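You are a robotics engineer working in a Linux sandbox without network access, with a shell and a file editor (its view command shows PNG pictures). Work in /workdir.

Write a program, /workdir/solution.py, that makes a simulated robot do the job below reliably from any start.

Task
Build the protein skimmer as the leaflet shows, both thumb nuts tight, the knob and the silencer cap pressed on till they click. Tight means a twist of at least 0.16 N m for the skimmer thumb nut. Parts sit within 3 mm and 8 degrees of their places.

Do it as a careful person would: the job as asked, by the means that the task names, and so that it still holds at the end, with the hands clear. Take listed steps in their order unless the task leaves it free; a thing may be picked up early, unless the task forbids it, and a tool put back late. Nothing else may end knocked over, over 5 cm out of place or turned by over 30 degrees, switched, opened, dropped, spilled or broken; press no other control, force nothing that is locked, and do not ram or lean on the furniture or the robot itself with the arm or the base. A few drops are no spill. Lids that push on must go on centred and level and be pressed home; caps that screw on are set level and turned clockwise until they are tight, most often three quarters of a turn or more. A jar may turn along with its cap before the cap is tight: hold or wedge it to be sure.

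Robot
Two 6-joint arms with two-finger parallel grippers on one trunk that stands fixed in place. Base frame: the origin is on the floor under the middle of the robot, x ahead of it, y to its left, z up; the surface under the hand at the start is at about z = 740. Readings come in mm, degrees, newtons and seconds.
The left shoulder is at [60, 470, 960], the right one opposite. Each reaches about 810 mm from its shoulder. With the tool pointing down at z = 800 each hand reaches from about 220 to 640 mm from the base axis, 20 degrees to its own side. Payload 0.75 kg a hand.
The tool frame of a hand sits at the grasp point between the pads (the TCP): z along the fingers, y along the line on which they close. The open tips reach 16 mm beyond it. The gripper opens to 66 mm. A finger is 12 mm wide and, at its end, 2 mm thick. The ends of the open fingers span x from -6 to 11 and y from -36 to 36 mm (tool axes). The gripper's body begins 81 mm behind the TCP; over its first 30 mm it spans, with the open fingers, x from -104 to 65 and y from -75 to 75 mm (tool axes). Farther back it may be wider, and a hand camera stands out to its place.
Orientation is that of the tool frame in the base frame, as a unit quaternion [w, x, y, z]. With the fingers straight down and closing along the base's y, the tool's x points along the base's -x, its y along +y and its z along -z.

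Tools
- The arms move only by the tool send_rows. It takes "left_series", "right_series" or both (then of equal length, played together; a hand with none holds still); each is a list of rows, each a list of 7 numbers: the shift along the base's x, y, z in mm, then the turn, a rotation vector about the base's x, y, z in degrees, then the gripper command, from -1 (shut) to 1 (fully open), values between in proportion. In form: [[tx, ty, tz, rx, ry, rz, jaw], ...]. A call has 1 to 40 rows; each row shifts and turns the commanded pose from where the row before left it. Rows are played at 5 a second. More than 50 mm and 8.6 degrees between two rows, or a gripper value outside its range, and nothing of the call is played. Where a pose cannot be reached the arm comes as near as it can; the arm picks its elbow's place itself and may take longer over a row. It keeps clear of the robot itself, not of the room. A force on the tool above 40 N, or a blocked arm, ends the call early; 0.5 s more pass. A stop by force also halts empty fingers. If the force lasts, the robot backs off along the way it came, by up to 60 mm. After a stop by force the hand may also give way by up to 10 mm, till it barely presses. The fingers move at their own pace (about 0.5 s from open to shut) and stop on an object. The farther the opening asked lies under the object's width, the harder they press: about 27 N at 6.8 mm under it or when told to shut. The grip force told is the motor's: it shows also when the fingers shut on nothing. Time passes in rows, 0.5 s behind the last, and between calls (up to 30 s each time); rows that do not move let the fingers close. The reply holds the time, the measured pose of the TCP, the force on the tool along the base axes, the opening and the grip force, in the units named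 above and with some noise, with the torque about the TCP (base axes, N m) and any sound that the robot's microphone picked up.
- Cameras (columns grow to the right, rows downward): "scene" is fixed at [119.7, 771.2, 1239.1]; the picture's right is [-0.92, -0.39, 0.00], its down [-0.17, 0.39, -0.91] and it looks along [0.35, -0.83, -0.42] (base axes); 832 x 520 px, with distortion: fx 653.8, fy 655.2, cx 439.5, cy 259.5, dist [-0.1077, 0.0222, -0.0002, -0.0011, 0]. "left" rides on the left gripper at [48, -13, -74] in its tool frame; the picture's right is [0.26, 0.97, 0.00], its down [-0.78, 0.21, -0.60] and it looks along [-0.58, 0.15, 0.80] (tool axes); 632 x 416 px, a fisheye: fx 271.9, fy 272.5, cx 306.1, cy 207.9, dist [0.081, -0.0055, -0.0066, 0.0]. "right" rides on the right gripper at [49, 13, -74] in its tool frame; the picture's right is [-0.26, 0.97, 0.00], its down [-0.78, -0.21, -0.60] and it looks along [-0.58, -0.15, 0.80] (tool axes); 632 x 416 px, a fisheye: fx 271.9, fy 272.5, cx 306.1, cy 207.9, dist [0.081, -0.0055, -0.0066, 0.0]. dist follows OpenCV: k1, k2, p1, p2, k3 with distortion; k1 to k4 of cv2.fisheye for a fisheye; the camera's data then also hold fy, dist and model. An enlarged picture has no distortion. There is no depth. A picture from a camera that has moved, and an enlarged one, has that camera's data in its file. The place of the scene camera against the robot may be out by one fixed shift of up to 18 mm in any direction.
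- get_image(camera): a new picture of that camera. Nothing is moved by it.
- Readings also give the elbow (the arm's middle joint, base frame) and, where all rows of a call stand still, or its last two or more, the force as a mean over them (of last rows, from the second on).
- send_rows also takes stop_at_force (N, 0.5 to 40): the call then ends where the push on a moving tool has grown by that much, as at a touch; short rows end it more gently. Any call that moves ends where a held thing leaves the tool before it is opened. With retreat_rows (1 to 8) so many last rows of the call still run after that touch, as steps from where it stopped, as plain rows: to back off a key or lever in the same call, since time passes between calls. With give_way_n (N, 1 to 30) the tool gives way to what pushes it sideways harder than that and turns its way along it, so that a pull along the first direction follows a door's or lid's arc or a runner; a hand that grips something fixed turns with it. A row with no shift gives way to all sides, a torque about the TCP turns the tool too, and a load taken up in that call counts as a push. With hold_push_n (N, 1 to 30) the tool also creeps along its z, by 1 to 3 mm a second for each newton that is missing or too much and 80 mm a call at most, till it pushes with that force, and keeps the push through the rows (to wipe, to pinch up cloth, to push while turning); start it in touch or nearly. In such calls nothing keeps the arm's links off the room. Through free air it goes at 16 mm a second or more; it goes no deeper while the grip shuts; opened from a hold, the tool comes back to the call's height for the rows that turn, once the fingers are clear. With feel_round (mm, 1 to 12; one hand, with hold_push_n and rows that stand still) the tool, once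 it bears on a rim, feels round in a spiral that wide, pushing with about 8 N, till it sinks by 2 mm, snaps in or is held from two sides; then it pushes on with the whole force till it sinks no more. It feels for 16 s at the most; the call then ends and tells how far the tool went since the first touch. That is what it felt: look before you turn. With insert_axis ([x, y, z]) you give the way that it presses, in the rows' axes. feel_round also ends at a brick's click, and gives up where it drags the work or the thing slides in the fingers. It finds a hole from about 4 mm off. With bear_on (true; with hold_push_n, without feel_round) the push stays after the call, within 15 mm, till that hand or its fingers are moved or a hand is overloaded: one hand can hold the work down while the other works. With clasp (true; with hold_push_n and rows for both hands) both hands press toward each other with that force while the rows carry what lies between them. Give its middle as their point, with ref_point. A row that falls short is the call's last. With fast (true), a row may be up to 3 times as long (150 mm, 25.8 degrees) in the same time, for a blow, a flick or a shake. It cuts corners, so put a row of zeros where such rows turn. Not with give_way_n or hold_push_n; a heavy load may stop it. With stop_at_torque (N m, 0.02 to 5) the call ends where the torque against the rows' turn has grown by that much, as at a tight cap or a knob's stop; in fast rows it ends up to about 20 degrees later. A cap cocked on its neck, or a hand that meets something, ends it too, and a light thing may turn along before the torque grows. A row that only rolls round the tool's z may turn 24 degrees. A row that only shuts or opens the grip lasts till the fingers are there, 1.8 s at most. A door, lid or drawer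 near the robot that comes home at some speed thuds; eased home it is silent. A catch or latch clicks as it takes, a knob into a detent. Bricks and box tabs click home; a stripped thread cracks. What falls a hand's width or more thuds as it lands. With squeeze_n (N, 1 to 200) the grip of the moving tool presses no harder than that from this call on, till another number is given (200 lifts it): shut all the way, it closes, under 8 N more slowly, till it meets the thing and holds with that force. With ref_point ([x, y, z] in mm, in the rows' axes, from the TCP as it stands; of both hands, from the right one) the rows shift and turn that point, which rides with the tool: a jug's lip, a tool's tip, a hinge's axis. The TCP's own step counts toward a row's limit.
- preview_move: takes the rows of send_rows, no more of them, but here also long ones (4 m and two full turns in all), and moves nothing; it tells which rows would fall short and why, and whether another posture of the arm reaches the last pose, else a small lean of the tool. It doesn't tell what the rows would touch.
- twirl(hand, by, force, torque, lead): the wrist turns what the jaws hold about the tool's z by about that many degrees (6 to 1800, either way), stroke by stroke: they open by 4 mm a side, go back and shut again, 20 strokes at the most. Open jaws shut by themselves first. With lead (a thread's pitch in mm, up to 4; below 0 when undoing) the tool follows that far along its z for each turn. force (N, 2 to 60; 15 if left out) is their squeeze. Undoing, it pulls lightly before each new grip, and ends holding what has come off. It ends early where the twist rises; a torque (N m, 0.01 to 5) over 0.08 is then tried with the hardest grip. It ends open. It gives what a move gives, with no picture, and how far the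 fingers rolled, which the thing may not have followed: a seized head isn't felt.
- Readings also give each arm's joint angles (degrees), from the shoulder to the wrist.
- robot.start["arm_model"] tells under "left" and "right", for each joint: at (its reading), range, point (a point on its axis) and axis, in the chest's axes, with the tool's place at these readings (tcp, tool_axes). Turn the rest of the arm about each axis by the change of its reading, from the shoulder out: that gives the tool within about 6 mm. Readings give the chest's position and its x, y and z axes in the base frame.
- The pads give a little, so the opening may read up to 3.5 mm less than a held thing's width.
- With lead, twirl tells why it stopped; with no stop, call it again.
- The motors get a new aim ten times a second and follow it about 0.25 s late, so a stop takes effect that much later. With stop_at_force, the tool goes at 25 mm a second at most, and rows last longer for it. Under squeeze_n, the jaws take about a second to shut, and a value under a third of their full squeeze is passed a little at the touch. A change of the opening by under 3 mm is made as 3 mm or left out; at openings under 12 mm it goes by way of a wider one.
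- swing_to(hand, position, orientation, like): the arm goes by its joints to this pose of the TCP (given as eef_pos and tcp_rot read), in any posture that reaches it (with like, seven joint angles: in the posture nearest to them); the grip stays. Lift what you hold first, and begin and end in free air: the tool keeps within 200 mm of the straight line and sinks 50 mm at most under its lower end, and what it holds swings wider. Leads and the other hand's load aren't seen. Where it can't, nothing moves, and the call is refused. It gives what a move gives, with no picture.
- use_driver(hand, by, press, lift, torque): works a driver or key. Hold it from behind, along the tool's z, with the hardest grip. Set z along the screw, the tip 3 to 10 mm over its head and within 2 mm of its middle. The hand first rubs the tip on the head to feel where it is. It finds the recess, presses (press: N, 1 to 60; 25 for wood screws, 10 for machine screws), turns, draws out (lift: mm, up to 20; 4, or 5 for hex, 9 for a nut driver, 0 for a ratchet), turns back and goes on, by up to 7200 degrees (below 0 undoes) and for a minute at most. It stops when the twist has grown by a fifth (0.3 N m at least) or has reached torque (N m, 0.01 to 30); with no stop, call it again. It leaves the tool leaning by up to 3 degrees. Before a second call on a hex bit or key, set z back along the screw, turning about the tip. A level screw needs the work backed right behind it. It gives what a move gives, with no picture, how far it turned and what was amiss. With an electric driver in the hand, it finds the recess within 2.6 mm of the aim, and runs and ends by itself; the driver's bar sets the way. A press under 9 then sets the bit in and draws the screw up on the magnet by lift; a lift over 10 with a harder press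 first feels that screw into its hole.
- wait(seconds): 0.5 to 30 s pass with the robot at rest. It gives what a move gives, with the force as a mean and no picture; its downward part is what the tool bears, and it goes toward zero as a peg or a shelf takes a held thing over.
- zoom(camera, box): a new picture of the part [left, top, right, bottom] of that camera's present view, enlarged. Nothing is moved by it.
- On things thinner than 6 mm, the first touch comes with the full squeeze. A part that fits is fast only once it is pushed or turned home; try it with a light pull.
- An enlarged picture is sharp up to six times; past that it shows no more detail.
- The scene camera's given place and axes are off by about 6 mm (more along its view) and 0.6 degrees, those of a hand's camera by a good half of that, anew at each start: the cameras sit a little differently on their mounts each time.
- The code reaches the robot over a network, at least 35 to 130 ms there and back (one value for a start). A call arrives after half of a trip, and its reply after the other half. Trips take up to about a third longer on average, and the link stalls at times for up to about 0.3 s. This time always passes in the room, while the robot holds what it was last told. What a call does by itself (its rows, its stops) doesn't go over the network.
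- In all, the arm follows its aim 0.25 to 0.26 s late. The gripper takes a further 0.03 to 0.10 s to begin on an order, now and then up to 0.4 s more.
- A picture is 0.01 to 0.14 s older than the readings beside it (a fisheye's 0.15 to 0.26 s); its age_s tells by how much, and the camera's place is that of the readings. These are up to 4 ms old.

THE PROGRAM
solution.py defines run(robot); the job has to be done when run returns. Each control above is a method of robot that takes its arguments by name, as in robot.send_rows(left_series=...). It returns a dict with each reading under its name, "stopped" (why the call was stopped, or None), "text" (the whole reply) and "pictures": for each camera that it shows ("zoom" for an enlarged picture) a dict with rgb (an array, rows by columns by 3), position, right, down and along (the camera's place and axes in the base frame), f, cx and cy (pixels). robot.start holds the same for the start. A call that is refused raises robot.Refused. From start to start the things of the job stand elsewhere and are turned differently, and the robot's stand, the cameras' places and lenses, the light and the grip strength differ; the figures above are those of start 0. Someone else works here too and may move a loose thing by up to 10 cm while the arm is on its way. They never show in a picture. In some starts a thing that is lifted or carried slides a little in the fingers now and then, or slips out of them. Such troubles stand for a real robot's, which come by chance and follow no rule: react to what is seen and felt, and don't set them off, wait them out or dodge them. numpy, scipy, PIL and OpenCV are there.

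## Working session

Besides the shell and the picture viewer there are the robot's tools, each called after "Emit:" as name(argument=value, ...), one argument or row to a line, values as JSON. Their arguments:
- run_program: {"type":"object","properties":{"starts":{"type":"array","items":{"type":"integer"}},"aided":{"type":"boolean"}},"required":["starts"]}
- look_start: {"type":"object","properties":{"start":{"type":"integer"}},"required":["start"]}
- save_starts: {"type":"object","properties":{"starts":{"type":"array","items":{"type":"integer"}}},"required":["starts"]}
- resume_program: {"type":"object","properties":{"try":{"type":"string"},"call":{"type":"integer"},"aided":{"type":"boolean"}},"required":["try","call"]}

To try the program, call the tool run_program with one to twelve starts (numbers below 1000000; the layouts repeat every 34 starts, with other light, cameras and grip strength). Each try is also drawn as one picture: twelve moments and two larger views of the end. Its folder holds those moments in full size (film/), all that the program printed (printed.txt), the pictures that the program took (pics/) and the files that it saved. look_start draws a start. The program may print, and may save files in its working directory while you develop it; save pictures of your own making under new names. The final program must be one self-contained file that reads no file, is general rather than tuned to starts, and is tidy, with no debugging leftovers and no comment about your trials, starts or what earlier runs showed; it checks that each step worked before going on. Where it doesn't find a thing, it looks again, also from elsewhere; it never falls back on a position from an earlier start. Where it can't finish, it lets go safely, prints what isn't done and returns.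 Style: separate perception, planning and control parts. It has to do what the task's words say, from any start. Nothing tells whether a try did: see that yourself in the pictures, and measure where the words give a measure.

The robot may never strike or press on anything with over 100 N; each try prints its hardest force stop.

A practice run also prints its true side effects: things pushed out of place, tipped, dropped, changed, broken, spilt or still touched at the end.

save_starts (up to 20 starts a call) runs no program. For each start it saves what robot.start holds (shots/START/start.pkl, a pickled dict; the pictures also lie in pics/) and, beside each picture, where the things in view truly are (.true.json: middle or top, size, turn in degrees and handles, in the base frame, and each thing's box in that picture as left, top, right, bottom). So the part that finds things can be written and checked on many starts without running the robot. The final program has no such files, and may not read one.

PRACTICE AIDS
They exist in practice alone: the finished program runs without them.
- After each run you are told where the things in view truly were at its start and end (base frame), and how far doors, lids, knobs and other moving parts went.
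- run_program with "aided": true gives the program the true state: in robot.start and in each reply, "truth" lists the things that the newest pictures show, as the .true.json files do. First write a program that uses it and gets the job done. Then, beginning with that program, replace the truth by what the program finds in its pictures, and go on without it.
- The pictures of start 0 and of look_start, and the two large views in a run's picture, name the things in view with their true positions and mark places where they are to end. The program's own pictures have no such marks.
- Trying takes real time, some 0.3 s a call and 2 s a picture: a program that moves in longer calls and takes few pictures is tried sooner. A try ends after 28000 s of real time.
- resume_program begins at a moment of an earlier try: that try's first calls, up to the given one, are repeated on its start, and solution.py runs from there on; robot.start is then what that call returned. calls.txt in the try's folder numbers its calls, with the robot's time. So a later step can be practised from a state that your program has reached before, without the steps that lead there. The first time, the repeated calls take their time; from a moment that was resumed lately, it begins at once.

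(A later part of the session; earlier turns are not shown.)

Emit:
run_program(
  starts=[34,35,36,38,42,43,44,45,48,49,51,53],
  aided=true,
)

```text
start 34: the program ran to its end; ended at 538 s after 410 calls; force stops 0; side effects: none; picture: runs/036_start34/film.png
truly, at the start (base frame, mm): skimmer base middle [492.0, -105.0, 812.0], turned -7.0 degrees; large seal middle [345.0, 172.0, 759.0], turned -68.0 degrees; skimmer pump middle [518.0, 64.0, 768.0], turned -173.0 degrees; bubble plate middle [331.0, -136.0, 746.0], turned -123.0 degrees; body tube middle [400.0, 340.0, 795.0], turned 173.0 degrees; cone plate middle [554.0, 265.0, 765.0], turned -27.0 degrees; outlet pipe middle [648.0, -250.0, 823.0], turned -93.0 degrees; air pipe middle [646.0, -300.0, 820.0], turned -93.0 degrees; air silencer middle [535.0, -296.0, 758.0], turned -121.0 degrees; silencer foam middle [534.0, -372.0, 756.0], turned -167.0 degrees; neck tube middle [427.0, -430.0, 772.0], turned -23.0 degrees; small seal middle [376.0, 98.0, 759.0], turned -68.0 degrees; collection cup middle [356.0, -437.0, 770.0], turned 93.0 degrees; cup lid middle [434.0, -343.0, 753.0], turned 103.0 degrees; skimmer thumb nut middle [451.0, 13.0, 748.0], turned -155.0 degrees; skimmer thumb nut middle [295.0, -250.0, 748.0], turned -5.0 degrees
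truly, at the end (base frame, mm): skimmer base middle [321.0, -59.0, 812.0], turned -90.0 degrees; large seal middle [311.0, -59.0, 755.0], turned -101.0 degrees; skimmer pump middle [518.0, 64.0, 768.0], turned -173.0 degrees; bubble plate middle [450.0, -240.0, 746.0], turned -143.0 degrees; body tube middle [311.0, -58.0, 812.0], turned 147.0 degrees; cone plate middle [325.0, -60.0, 892.0], turned -90.0 degrees; outlet pipe middle [648.0, -250.0, 823.0], turned -93.0 degrees; air pipe middle [646.0, -300.0, 820.0], turned -93.0 degrees; air silencer middle [535.0, -296.0, 758.0], turned -121.0 degrees; silencer foam middle [534.0, -372.0, 756.0], turned -167.0 degrees; neck tube middle [312.0, -60.0, 935.0], turned -18.0 degrees; small seal middle [311.0, -60.0, 920.0], turned -73.0 degrees; collection cup middle [356.0, -437.0, 770.0], turned 93.0 degrees; cup lid middle [434.0, -343.0, 753.0], turned 103.0 degrees; skimmer thumb nut middle [451.0, 13.0, 748.0], turned -155.0 degrees; skimmer thumb nut middle [295.0, -250.0, 748.0], turned -5.0 degrees

start 35: the program ran to its end; ended at 557 s after 425 calls; force stops 0; side effects: none; picture: runs/036_start35/film.png
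truly, at the start (base frame, mm): skimmer base middle [538.0, 33.0, 812.0], turned 89.0 degrees; large seal middle [343.0, 234.0, 759.0], turned -98.0 degrees; skimmer pump middle [427.0, 19.0, 768.0], turned -123.0 degrees; bubble plate middle [466.0, 225.0, 746.0], turned 18.0 degrees; body tube middle [493.0, 356.0, 795.0], turned 18.0 degrees; cone plate middle [646.0, 242.0, 765.0], turned 177.0 degrees; outlet pipe middle [479.0, -130.0, 823.0], turned -84.0 degrees; air pipe middle [484.0, -180.0, 820.0], turned -84.0 degrees; air silencer middle [627.0, -241.0, 758.0], turned 152.0 degrees; silencer foam middle [365.0, -65.0, 756.0], turned -29.0 degrees; neck tube middle [315.0, -149.0, 772.0], turned -115.0 degrees; small seal middle [332.0, 154.0, 759.0], turned -98.0 degrees; collection cup middle [372.0, -363.0, 770.0], turned -115.0 degrees; cup lid middle [376.0, -235.0, 753.0], turned -63.0 degrees; skimmer thumb nut middle [427.0, 105.0, 748.0], turned -161.0 degrees; skimmer thumb nut middle [321.0, -40.0, 748.0], turned 97.0 degrees
truly, at the end (base frame, mm): skimmer base middle [323.0, -2.0, 812.0], turned 89.0 degrees; large seal middle [333.0, -2.0, 754.0], turned -100.0 degrees; skimmer pump middle [427.0, 19.0, 768.0], turned -123.0 degrees; bubble plate middle [466.0, 225.0, 746.0], turned 18.0 degrees; body tube middle [333.0, -2.0, 812.0], turned 37.0 degrees; cone plate middle [320.0, -2.0, 892.0], turned 90.0 degrees; outlet pipe middle [479.0, -130.0, 823.0], turned -84.0 degrees; air pipe middle [484.0, -180.0, 820.0], turned -84.0 degrees; air silencer middle [627.0, -241.0, 758.0], turned 152.0 degrees; silencer foam middle [530.0, -440.0, 756.0], turned -71.0 degrees; neck tube middle [332.0, -2.0, 935.0], turned -116.0 degrees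; small seal middle [332.0, -2.0, 920.0], turned -13.0 degrees; collection cup middle [372.0, -363.0, 770.0], turned -115.0 degrees; cup lid middle [376.0, -235.0, 753.0], turned -63.0 degrees; skimmer thumb nut middle [427.0, 105.0, 748.0], turned -161.0 degrees; skimmer thumb nut middle [406.0, -161.0, 748.0], turned 172.0 degrees
the foam is not where it was; looking again

start 36: the program ran to its end; ended at 850 s after 690 calls; force stops 0; side effects: none; picture: runs/036_start36/film.png
truly, at the start (base frame, mm): skimmer base middle [423.0, 88.0, 812.0], turned 178.0 degrees; large seal middle [319.0, 308.0, 759.0], turned -77.0 degrees; skimmer pump middle [622.0, 27.0, 768.0], turned 52.0 degrees; bubble plate middle [466.0, 322.0, 746.0], turned 40.0 degrees; body tube middle [624.0, 325.0, 795.0], turned 111.0 degrees; cone plate middle [587.0, 172.0, 765.0], turned -86.0 degrees; outlet pipe middle [581.0, -107.0, 823.0], turned -91.0 degrees; air pipe middle [581.0, -157.0, 820.0], turned -91.0 degrees; air silencer middle [618.0, -306.0, 758.0], turned -5.0 degrees; silencer foam middle [440.0, -79.0, 756.0], turned -165.0 degrees; neck tube middle [489.0, -98.0, 772.0], turned 68.0 degrees; small seal middle [337.0, 229.0, 759.0], turned -77.0 degrees; collection cup middle [495.0, -332.0, 770.0], turned 146.0 degrees; cup lid middle [308.0, -137.0, 753.0], turned 81.0 degrees; skimmer thumb nut middle [542.0, -36.0, 748.0], turned -125.0 degrees; skimmer thumb nut middle [429.0, -214.0, 748.0], turned 154.0 degrees
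truly, at the end (base frame, mm): skimmer base middle [324.0, -4.0, 812.0], turned -90.0 degrees; large seal middle [314.0, -4.0, 754.0], turned -51.0 degrees; skimmer pump middle [622.0, 27.0, 768.0], turned 52.0 degrees; bubble plate middle [466.0, 322.0, 746.0], turned 40.0 degrees; body tube middle [315.0, -5.0, 812.0], turned 63.0 degrees; cone plate middle [329.0, -4.0, 892.0], turned -90.0 degrees; outlet pipe middle [581.0, -107.0, 823.0], turned -91.0 degrees; air pipe middle [581.0, -157.0, 820.0], turned -91.0 degrees; air silencer middle [618.0, -306.0, 758.0], turned -5.0 degrees; silencer foam middle [440.0, -79.0, 756.0], turned -165.0 degrees; neck tube middle [185.0, 52.0, 60.0], turned 94.0 degrees; small seal middle [216.0, 54.0, 63.0], turned -111.0 degrees; collection cup middle [495.0, -332.0, 770.0], turned 146.0 degrees; cup lid middle [532.0, -446.0, 753.0], turned 31.0 degrees; skimmer thumb nut middle [542.0, -36.0, 748.0], turned -125.0 degrees; skimmer thumb nut middle [429.0, -214.0, 748.0], turned 154.0 degrees
the left hand met something; looking again
the left hand met something; looking again
the left hand met something; looking again
the left hand met something; looking again
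the small seal is not seen where it should be; looking again
not found: small seal; looking again

start 38: the program ran to its end; ended at 1547 s after 1246 calls; force stops 0; side effects: sk foam on the floor; picture: runs/036_start38/film.png
truly, at the start (base frame, mm): skimmer base middle [593.0, 61.0, 812.0], turned 92.0 degrees; large seal middle [323.0, 344.0, 759.0], turned -97.0 degrees; skimmer pump middle [504.0, 401.0, 768.0], turned 90.0 degrees; bubble plate middle [416.0, 470.0, 746.0], turned -135.0 degrees; body tube middle [418.0, 144.0, 795.0], turned 92.0 degrees; cone plate middle [554.0, 273.0, 765.0], turned 15.0 degrees; outlet pipe middle [574.0, -106.0, 823.0], turned -116.0 degrees; air pipe middle [552.0, -150.0, 820.0], turned -116.0 degrees; air silencer middle [333.0, -314.0, 758.0], turned -175.0 degrees; silencer foam middle [402.0, 50.0, 756.0], turned 96.0 degrees; neck tube middle [337.0, -44.0, 772.0], turned 142.0 degrees; small seal middle [312.0, 265.0, 759.0], turned -97.0 degrees; collection cup middle [432.0, -242.0, 770.0], turned -98.0 degrees; cup lid middle [315.0, -237.0, 753.0], turned -51.0 degrees; skimmer thumb nut middle [398.0, 363.0, 748.0], turned 2.0 degrees; skimmer thumb nut middle [305.0, 189.0, 748.0], turned -110.0 degrees
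truly, at the end (base frame, mm): skimmer base middle [593.0, 61.0, 812.0], turned 92.0 degrees; large seal middle [323.0, 344.0, 759.0], turned -97.0 degrees; skimmer pump middle [504.0, 401.0, 768.0], turned 90.0 degrees; bubble plate middle [416.0, 470.0, 746.0], turned -135.0 degrees; body tube middle [418.0, 144.0, 795.0], turned 92.0 degrees; cone plate middle [554.0, 273.0, 765.0], turned 15.0 degrees; outlet pipe middle [574.0, -106.0, 823.0], turned -116.0 degrees; air pipe middle [552.0, -150.0, 820.0], turned -116.0 degrees; air silencer middle [333.0, -314.0, 758.0], turned -175.0 degrees; silencer foam middle [-580.0, -393.0, 11.0], turned -95.0 degrees; neck tube middle [337.0, -44.0, 772.0], turned 142.0 degrees; small seal middle [312.0, 265.0, 759.0], turned -97.0 degrees; collection cup middle [432.0, -242.0, 770.0], turned -98.0 degrees; cup lid middle [315.0, -237.0, 753.0], turned -51.0 degrees; skimmer thumb nut middle [398.0, 363.0, 748.0], turned 2.0 degrees; skimmer thumb nut middle [305.0, 189.0, 748.0], turned -110.0 degrees
stopped in row 1 (right hand): the held thing left the tool; the commanded pose is now the measured one; looking again
stopped in row 2 (right hand): the held thing left the tool; the commanded pose is now the measured one; looking again
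not found: foam; looking again
not found: foam; looking again
not found: foam; looking again
not found: foam; looking again
not found: foam; looking again
not found: foam; looking again
not found: foam; looking again
not found: foam; looking again
not found: foam; looking again
not found: foam; looking again

start 42: the program ran to its end; ended at 635 s after 474 calls; force stops 0; side effects: none; picture: runs/036_start42/film.png
truly, at the start (base frame, mm): skimmer base middle [505.0, 9.0, 812.0], turned 92.0 degrees; large seal middle [378.0, 337.0, 759.0], turned -84.0 degrees; skimmer pump middle [484.0, 206.0, 768.0], turned 29.0 degrees; bubble plate middle [571.0, 200.0, 746.0], turned -146.0 degrees; body tube middle [380.0, 68.0, 795.0], turned 175.0 degrees; cone plate middle [590.0, 340.0, 765.0], turned 97.0 degrees; outlet pipe middle [565.0, -172.0, 823.0], turned -89.0 degrees; air pipe middle [566.0, -222.0, 820.0], turned -89.0 degrees; air silencer middle [395.0, -118.0, 758.0], turned 36.0 degrees; silencer foam middle [385.0, -424.0, 756.0], turned -123.0 degrees; neck tube middle [592.0, -364.0, 772.0], turned 165.0 degrees; small seal middle [386.0, 258.0, 759.0], turned -84.0 degrees; collection cup middle [403.0, -209.0, 770.0], turned 159.0 degrees; cup lid middle [336.0, -44.0, 753.0], turned -5.0 degrees; skimmer thumb nut middle [624.0, 47.0, 748.0], turned -76.0 degrees; skimmer thumb nut middle [618.0, -51.0, 748.0], turned 118.0 degrees
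truly, at the end (base frame, mm): skimmer base middle [329.0, -5.0, 812.0], turned 89.0 degrees; large seal middle [338.0, -4.0, 754.0], turned -52.0 degrees; skimmer pump middle [484.0, 206.0, 768.0], turned 29.0 degrees; bubble plate middle [571.0, 200.0, 746.0], turned -146.0 degrees; body tube middle [338.0, -5.0, 812.0], turned -101.0 degrees; cone plate middle [325.0, -4.0, 892.0], turned 89.0 degrees; outlet pipe middle [565.0, -172.0, 823.0], turned -89.0 degrees; air pipe middle [566.0, -222.0, 820.0], turned -89.0 degrees; air silencer middle [511.0, -384.0, 758.0], turned -19.0 degrees; silencer foam middle [385.0, -424.0, 756.0], turned -123.0 degrees; neck tube middle [337.0, -4.0, 935.0], turned -147.0 degrees; small seal middle [337.0, -3.0, 920.0], turned 156.0 degrees; collection cup middle [403.0, -209.0, 770.0], turned 159.0 degrees; cup lid middle [532.0, -483.0, 753.0], turned -65.0 degrees; skimmer thumb nut middle [624.0, 47.0, 748.0], turned -76.0 degrees; skimmer thumb nut middle [618.0, -51.0, 748.0], turned 118.0 degrees
the cone plate is not where it was; looking again

start 43: the program ran to its end; ended at 1231 s after 970 calls; force stops 0; side effects: none; picture: runs/036_start43/film.png
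truly, at the start (base frame, mm): skimmer base middle [477.0, -28.0, 812.0], turned -178.0 degrees; large seal middle [318.0, 155.0, 759.0], turned -91.0 degrees; skimmer pump middle [423.0, 82.0, 768.0], turned 164.0 degrees; bubble plate middle [292.0, 278.0, 746.0], turned -6.0 degrees; body tube middle [468.0, 395.0, 795.0], turned 25.0 degrees; cone plate middle [541.0, 205.0, 765.0], turned -78.0 degrees; outlet pipe middle [595.0, -201.0, 823.0], turned -87.0 degrees; air pipe middle [598.0, -251.0, 820.0], turned -87.0 degrees; air silencer middle [434.0, -267.0, 758.0], turned -112.0 degrees; silencer foam middle [500.0, -187.0, 756.0], turned -88.0 degrees; neck tube middle [451.0, -188.0, 772.0], turned -7.0 degrees; small seal middle [317.0, 75.0, 759.0], turned -91.0 degrees; collection cup middle [479.0, -380.0, 770.0], turned -67.0 degrees; cup lid middle [596.0, -431.0, 753.0], turned -158.0 degrees; skimmer thumb nut middle [427.0, 175.0, 748.0], turned -170.0 degrees; skimmer thumb nut middle [345.0, -135.0, 748.0], turned 19.0 degrees
truly, at the end (base frame, mm): skimmer base middle [325.0, -75.0, 812.0], turned -91.0 degrees; large seal middle [315.0, -75.0, 755.0], turned -108.0 degrees; skimmer pump middle [423.0, 82.0, 768.0], turned 164.0 degrees; bubble plate middle [292.0, 278.0, 746.0], turned -6.0 degrees; body tube middle [316.0, -75.0, 812.0], turned -30.0 degrees; cone plate middle [329.0, -75.0, 892.0], turned -91.0 degrees; outlet pipe middle [595.0, -201.0, 823.0], turned -87.0 degrees; air pipe middle [598.0, -251.0, 820.0], turned -87.0 degrees; air silencer middle [434.0, -267.0, 758.0], turned -112.0 degrees; silencer foam middle [500.0, -187.0, 756.0], turned -88.0 degrees; neck tube middle [427.0, -135.0, 756.0], turned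 101.0 degrees; small seal middle [396.0, -144.0, 758.0], turned -74.0 degrees; collection cup middle [479.0, -380.0, 770.0], turned -67.0 degrees; cup lid middle [596.0, -431.0, 753.0], turned -158.0 degrees; skimmer thumb nut middle [427.0, 175.0, 748.0], turned -170.0 degrees; skimmer thumb nut middle [503.0, -295.0, 748.0], turned -26.0 degrees
the small seal is not seen where it should be; looking again
not found: small seal; looking again
not found: small seal; looking again
not found: small seal; looking again
not found: small seal; looking again
not found: small seal; looking again

start 44: the program ran to its end; ended at 1335 s after 1065 calls; force stops 0; side effects: none; picture: runs/036_start44/film.png
truly, at the start (base frame, mm): skimmer base middle [484.0, -45.0, 812.0], turned -86.0 degrees; large seal middle [312.0, 216.0, 759.0], turned -81.0 degrees; skimmer pump middle [369.0, -95.0, 768.0], turned -62.0 degrees; bubble plate middle [467.0, 128.0, 746.0], turned -158.0 degrees; body tube middle [532.0, 301.0, 795.0], turned 147.0 degrees; cone plate middle [577.0, 160.0, 765.0], turned -87.0 degrees; outlet pipe middle [580.0, -247.0, 823.0], turned -90.0 degrees; air pipe middle [580.0, -297.0, 820.0], turned -90.0 degrees; air silencer middle [542.0, -184.0, 758.0], turned 29.0 degrees; silencer foam middle [296.0, -255.0, 756.0], turned -43.0 degrees; neck tube middle [409.0, -337.0, 772.0], turned 120.0 degrees; small seal middle [325.0, 137.0, 759.0], turned -81.0 degrees; collection cup middle [734.0, -395.0, 770.0], turned 99.0 degrees; cup lid middle [376.0, -482.0, 753.0], turned 147.0 degrees; skimmer thumb nut middle [638.0, -45.0, 748.0], turned 82.0 degrees; skimmer thumb nut middle [355.0, -197.0, 748.0], turned 144.0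 degrees
truly, at the end (base frame, mm): skimmer base middle [333.0, -16.0, 812.0], turned -89.0 degrees; large seal middle [323.0, -16.0, 755.0], turned -47.0 degrees; skimmer pump middle [530.0, -472.0, 768.0], turned -111.0 degrees; bubble plate middle [467.0, 128.0, 746.0], turned -158.0 degrees; body tube middle [323.0, -17.0, 812.0], turned 103.0 degrees; cone plate middle [337.0, -17.0, 892.0], turned -89.0 degrees; outlet pipe middle [580.0, -247.0, 823.0], turned -90.0 degrees; air pipe middle [580.0, -297.0, 820.0], turned -90.0 degrees; air silencer middle [542.0, -184.0, 758.0], turned 29.0 degrees; silencer foam middle [296.0, -255.0, 756.0], turned -43.0 degrees; neck tube middle [533.0, 353.0, 756.0], turned -5.0 degrees; small seal middle [530.0, 321.0, 758.0], turned 164.0 degrees; collection cup middle [734.0, -395.0, 770.0], turned 99.0 degrees; cup lid middle [376.0, -482.0, 753.0], turned 147.0 degrees; skimmer thumb nut middle [638.0, -45.0, 748.0], turned 82.0 degrees; skimmer thumb nut middle [355.0, -197.0, 748.0], turned 144.0 degrees
stopped in row 4 (left hand): the held thing left the tool; the commanded pose is now the measured one; looking again
the small seal is not seen where it should be; looking again
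not found: small seal; looking again
not found: small seal; looking again
not found: small seal; looking again
not found: small seal; looking again
not found: small seal; looking again

start 45: the program ran to its end; ended at 634 s after 461 calls; force stops 0; side effects: none; picture: runs/036_start45/film.png
truly, at the start (base frame, mm): skimmer base middle [402.0, -51.0, 812.0], turned 89.0 degrees; large seal middle [340.0, 182.0, 759.0], turned -91.0 degrees; skimmer pump middle [426.0, 163.0, 768.0], turned 7.0 degrees; bubble plate middle [582.0, 59.0, 746.0], turned 68.0 degrees; body tube middle [333.0, 357.0, 795.0], turned 63.0 degrees; cone plate middle [615.0, 275.0, 765.0], turned -26.0 degrees; outlet pipe middle [542.0, -196.0, 823.0], turned -89.0 degrees; air pipe middle [543.0, -246.0, 820.0], turned -89.0 degrees; air silencer middle [632.0, -262.0, 758.0], turned -33.0 degrees; silencer foam middle [712.0, -352.0, 756.0], turned 12.0 degrees; neck tube middle [412.0, -182.0, 772.0], turned -68.0 degrees; small seal middle [338.0, 102.0, 759.0], turned -91.0 degrees; collection cup middle [480.0, -395.0, 770.0], turned 13.0 degrees; cup lid middle [544.0, -76.0, 753.0], turned -122.0 degrees; skimmer thumb nut middle [468.0, 104.0, 748.0], turned -131.0 degrees; skimmer thumb nut middle [657.0, -96.0, 748.0], turned -65.0 degrees
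truly, at the end (base frame, mm): skimmer base middle [321.0, -42.0, 812.0], turned -91.0 degrees; large seal middle [311.0, -41.0, 754.0], turned -101.0 degrees; skimmer pump middle [426.0, 163.0, 768.0], turned 7.0 degrees; bubble plate middle [582.0, 59.0, 746.0], turned 68.0 degrees; body tube middle [312.0, -41.0, 812.0], turned 17.0 degrees; cone plate middle [324.0, -42.0, 892.0], turned -90.0 degrees; outlet pipe middle [542.0, -196.0, 823.0], turned -89.0 degrees; air pipe middle [543.0, -246.0, 820.0], turned -89.0 degrees; air silencer middle [632.0, -262.0, 758.0], turned -33.0 degrees; silencer foam middle [712.0, -352.0, 756.0], turned 12.0 degrees; neck tube middle [311.0, -43.0, 935.0], turned -57.0 degrees; small seal middle [310.0, -44.0, 920.0], turned -47.0 degrees; collection cup middle [480.0, -395.0, 770.0], turned 13.0 degrees; cup lid middle [544.0, -76.0, 753.0], turned -122.0 degrees; skimmer thumb nut middle [468.0, 104.0, 748.0], turned -131.0 degrees; skimmer thumb nut middle [657.0, -96.0, 748.0], turned -65.0 degrees
stopped in row 5 (left hand): the held thing left the tool; the commanded pose is now the measured one; looking again
stopped in row 4 (left hand): the held thing left the tool; the commanded pose is now the measured one; looking again

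start 48: the program ran to its end; ended at 546 s after 424 calls; force stops 0; side effects: none; picture: runs/036_start48/film.png
truly, at the start (base frame, mm): skimmer base middle [450.0, 48.0, 812.0], turned 93.0 degrees; large seal middle [317.0, 287.0, 759.0], turned -79.0 degrees; skimmer pump middle [586.0, -63.0, 768.0], turned -138.0 degrees; bubble plate middle [438.0, 210.0, 746.0], turned 34.0 degrees; body tube middle [440.0, 348.0, 795.0], turned -101.0 degrees; cone plate middle [592.0, 221.0, 765.0], turned -84.0 degrees; outlet pipe middle [568.0, -151.0, 823.0], turned -85.0 degrees; air pipe middle [572.0, -201.0, 820.0], turned -85.0 degrees; air silencer middle [654.0, -233.0, 758.0], turned 118.0 degrees; silencer foam middle [309.0, 138.0, 756.0], turned 102.0 degrees; neck tube middle [449.0, -114.0, 772.0], turned 103.0 degrees; small seal middle [332.0, 208.0, 759.0], turned -79.0 degrees; collection cup middle [367.0, -422.0, 770.0], turned 92.0 degrees; cup lid middle [428.0, -206.0, 753.0], turned -74.0 degrees; skimmer thumb nut middle [595.0, 87.0, 748.0], turned 58.0 degrees; skimmer thumb nut middle [328.0, -208.0, 748.0], turned 173.0 degrees
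truly, at the end (base frame, mm): skimmer base middle [348.0, 0.0, 812.0], turned -59.0 degrees; large seal middle [339.0, -5.0, 755.0], turned -67.0 degrees; skimmer pump middle [586.0, -63.0, 768.0], turned -138.0 degrees; bubble plate middle [438.0, 210.0, 746.0], turned 34.0 degrees; body tube middle [340.0, -5.0, 812.0], turned -140.0 degrees; cone plate middle [351.0, 0.0, 892.0], turned -59.0 degrees; outlet pipe middle [568.0, -151.0, 823.0], turned -85.0 degrees; air pipe middle [572.0, -201.0, 820.0], turned -85.0 degrees; air silencer middle [654.0, -233.0, 758.0], turned 118.0 degrees; silencer foam middle [309.0, 138.0, 756.0], turned 102.0 degrees; small seal middle [332.0, 215.0, 759.0], turned -79.0 degrees; collection cup middle [367.0, -422.0, 770.0], turned 92.0 degrees; cup lid middle [428.0, -206.0, 753.0], turned -74.0 degrees; skimmer thumb nut middle [595.0, 87.0, 748.0], turned 58.0 degrees; skimmer thumb nut middle [328.0, -208.0, 748.0], turned 173.0 degrees; level knob middle [482.0, -293.0, 749.0], turned 130.0 degrees
the small seal is not between the fingers; looking again
the small seal is not between the fingers; looking again
the small seal is not between the fingers; looking again
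the small seal is not between the fingers; looking again
the small seal is not between the fingers; looking again
the small seal is not between the fingers; looking again

start 49: the program ran to its end; ended at 500 s after 389 calls; force stops 0; side effects: none; picture: runs/036_start49/film.png
truly, at the start (base frame, mm): skimmer base middle [460.0, -82.0, 812.0], turned -92.0 degrees; large seal middle [321.0, 148.0, 759.0], turned -82.0 degrees; skimmer pump middle [430.0, 55.0, 768.0], turned -23.0 degrees; bubble plate middle [422.0, 156.0, 746.0], turned 170.0 degrees; body tube middle [317.0, 283.0, 795.0], turned 34.0 degrees; cone plate middle [550.0, 156.0, 765.0], turned -85.0 degrees; outlet pipe middle [567.0, -284.0, 823.0], turned -81.0 degrees; air pipe middle [575.0, -333.0, 820.0], turned -81.0 degrees; air silencer middle [429.0, -265.0, 758.0], turned -116.0 degrees; silencer foam middle [283.0, -187.0, 756.0], turned 162.0 degrees; neck tube middle [339.0, -74.0, 772.0], turned 154.0 degrees; small seal middle [332.0, 69.0, 759.0], turned -82.0 degrees; collection cup middle [423.0, -484.0, 770.0], turned -135.0 degrees; cup lid middle [364.0, -374.0, 753.0], turned -85.0 degrees; skimmer thumb nut middle [605.0, -120.0, 748.0], turned 97.0 degrees; skimmer thumb nut middle [587.0, -37.0, 748.0], turned -177.0 degrees
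truly, at the end (base frame, mm): skimmer base middle [347.0, -58.0, 812.0], turned -180.0 degrees; large seal middle [347.0, -48.0, 754.0], turned 43.0 degrees; skimmer pump middle [430.0, 55.0, 768.0], turned -23.0 degrees; bubble plate middle [422.0, 156.0, 746.0], turned 170.0 degrees; body tube middle [346.0, -47.0, 812.0], turned 44.0 degrees; cone plate middle [347.0, -62.0, 892.0], turned -180.0 degrees; outlet pipe middle [567.0, -284.0, 823.0], turned -81.0 degrees; air pipe middle [575.0, -333.0, 820.0], turned -81.0 degrees; air silencer middle [429.0, -265.0, 758.0], turned -116.0 degrees; silencer foam middle [283.0, -187.0, 756.0], turned 162.0 degrees; neck tube middle [348.0, -49.0, 935.0], turned -179.0 degrees; small seal middle [347.0, -49.0, 920.0], turned -60.0 degrees; collection cup middle [423.0, -484.0, 770.0], turned -135.0 degrees; cup lid middle [364.0, -374.0, 753.0], turned -85.0 degrees; skimmer thumb nut middle [605.0, -120.0, 748.0], turned 97.0 degrees; skimmer thumb nut middle [587.0, -37.0, 748.0], turned -177.0 degrees

start 51: the program ran to its end; ended at 867 s after 765 calls; force stops 0; side effects: sk neck on the floor; sk collar on the floor; picture: runs/036_start51/film.png
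truly, at the start (base frame, mm): skimmer base middle [460.0, -67.0, 812.0], turned -95.0 degrees; large seal middle [311.0, 140.0, 759.0], turned -82.0 degrees; skimmer pump middle [636.0, -56.0, 768.0], turned -174.0 degrees; bubble plate middle [431.0, 166.0, 746.0], turned 35.0 degrees; body tube middle [376.0, 324.0, 795.0], turned -38.0 degrees; cone plate middle [564.0, 168.0, 765.0], turned -95.0 degrees; outlet pipe middle [487.0, -225.0, 823.0], turned -67.0 degrees; air pipe middle [507.0, -271.0, 820.0], turned -67.0 degrees; air silencer middle [552.0, -352.0, 766.0], turned 29.0 degrees; silencer foam middle [554.0, -431.0, 756.0], turned 84.0 degrees; neck tube middle [412.0, -493.0, 772.0], turned 45.0 degrees; small seal middle [322.0, 61.0, 759.0], turned -82.0 degrees; collection cup middle [389.0, -298.0, 770.0], turned 86.0 degrees; cup lid middle [482.0, -441.0, 753.0], turned 172.0 degrees; skimmer thumb nut middle [574.0, -135.0, 748.0], turned 94.0 degrees; skimmer thumb nut middle [325.0, -101.0, 748.0], turned -109.0 degrees
truly, at the end (base frame, mm): 
the right hand met something; looking again
the right hand met something; looking again
the small seal does not catch on the neck tube; looking again
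the right hand met something; looking again
the right hand met something; looking again
the right hand met something; looking again
there is no free place for the small seal
stopped in row 11 (right hand): the held thing left the tool; the commanded pose is now the measured one

start 53: the program ran to its end; ended at 600 s after 490 calls; force stops 0; side effects: none; picture: runs/036_start53/film.png
truly, at the start (base frame, mm): skimmer base middle [449.0, 26.0, 812.0], turned -91.0 degrees; large seal middle [331.0, 295.0, 759.0], turned -83.0 degrees; skimmer pump middle [372.0, 454.0, 768.0], turned 19.0 degrees; bubble plate middle [446.0, 164.0, 746.0], turned 17.0 degrees; body tube middle [474.0, 351.0, 795.0], turned 74.0 degrees; cone plate middle [625.0, 252.0, 765.0], turned 145.0 degrees; outlet pipe middle [614.0, -146.0, 823.0], turned -84.0 degrees; air pipe middle [619.0, -196.0, 820.0], turned -84.0 degrees; air silencer middle [379.0, -340.0, 758.0], turned -97.0 degrees; silencer foam middle [609.0, 20.0, 756.0], turned -167.0 degrees; neck tube middle [501.0, -332.0, 772.0], turned 104.0 degrees; small seal middle [340.0, 216.0, 759.0], turned -83.0 degrees; collection cup middle [566.0, -54.0, 770.0], turned 92.0 degrees; cup lid middle [397.0, -130.0, 753.0], turned -37.0 degrees; skimmer thumb nut middle [300.0, 0.0, 748.0], turned -98.0 degrees; skimmer thumb nut middle [294.0, -189.0, 748.0], turned 114.0 degrees
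truly, at the end (base frame, mm): skimmer base middle [334.0, 0.0, 812.0], turned -91.0 degrees; large seal middle [324.0, 0.0, 754.0], turned -51.0 degrees; skimmer pump middle [372.0, 454.0, 768.0], turned 19.0 degrees; bubble plate middle [446.0, 164.0, 746.0], turned 17.0 degrees; body tube middle [324.0, 1.0, 812.0], turned 59.0 degrees; cone plate middle [338.0, 0.0, 892.0], turned -91.0 degrees; outlet pipe middle [614.0, -146.0, 823.0], turned -84.0 degrees; air pipe middle [619.0, -196.0, 820.0], turned -84.0 degrees; air silencer middle [379.0, -340.0, 758.0], turned -97.0 degrees; silencer foam middle [609.0, 20.0, 756.0], turned -167.0 degrees; neck tube middle [325.0, -1.0, 935.0], turned 151.0 degrees; small seal middle [325.0, -1.0, 920.0], turned 178.0 degrees; collection cup middle [566.0, -54.0, 770.0], turned 92.0 degrees; cup lid middle [446.0, -202.0, 753.0], turned -37.0 degrees; skimmer thumb nut middle [469.0, 258.0, 748.0], turned -98.0 degrees; skimmer thumb nut middle [294.0, -189.0, 748.0], turned 114.0 degrees
```

```bash
cd /workdir && ls && wc -l src/*.py
```

```text
exp
pics
runs
shots
solution.py
src
start0
tools
   174 src/a_geom.py
   164 src/b_shape.py
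   156 src/c_parts.py
   280 src/d_edges.py
   134 src/e_world.py
   200 src/f_eyes.py
   139 src/f_find.py
   180 src/g_arm.py
   368 src/h_plan.py
   454 src/j_work.py
   328 src/k_job.py
  2577 total
```

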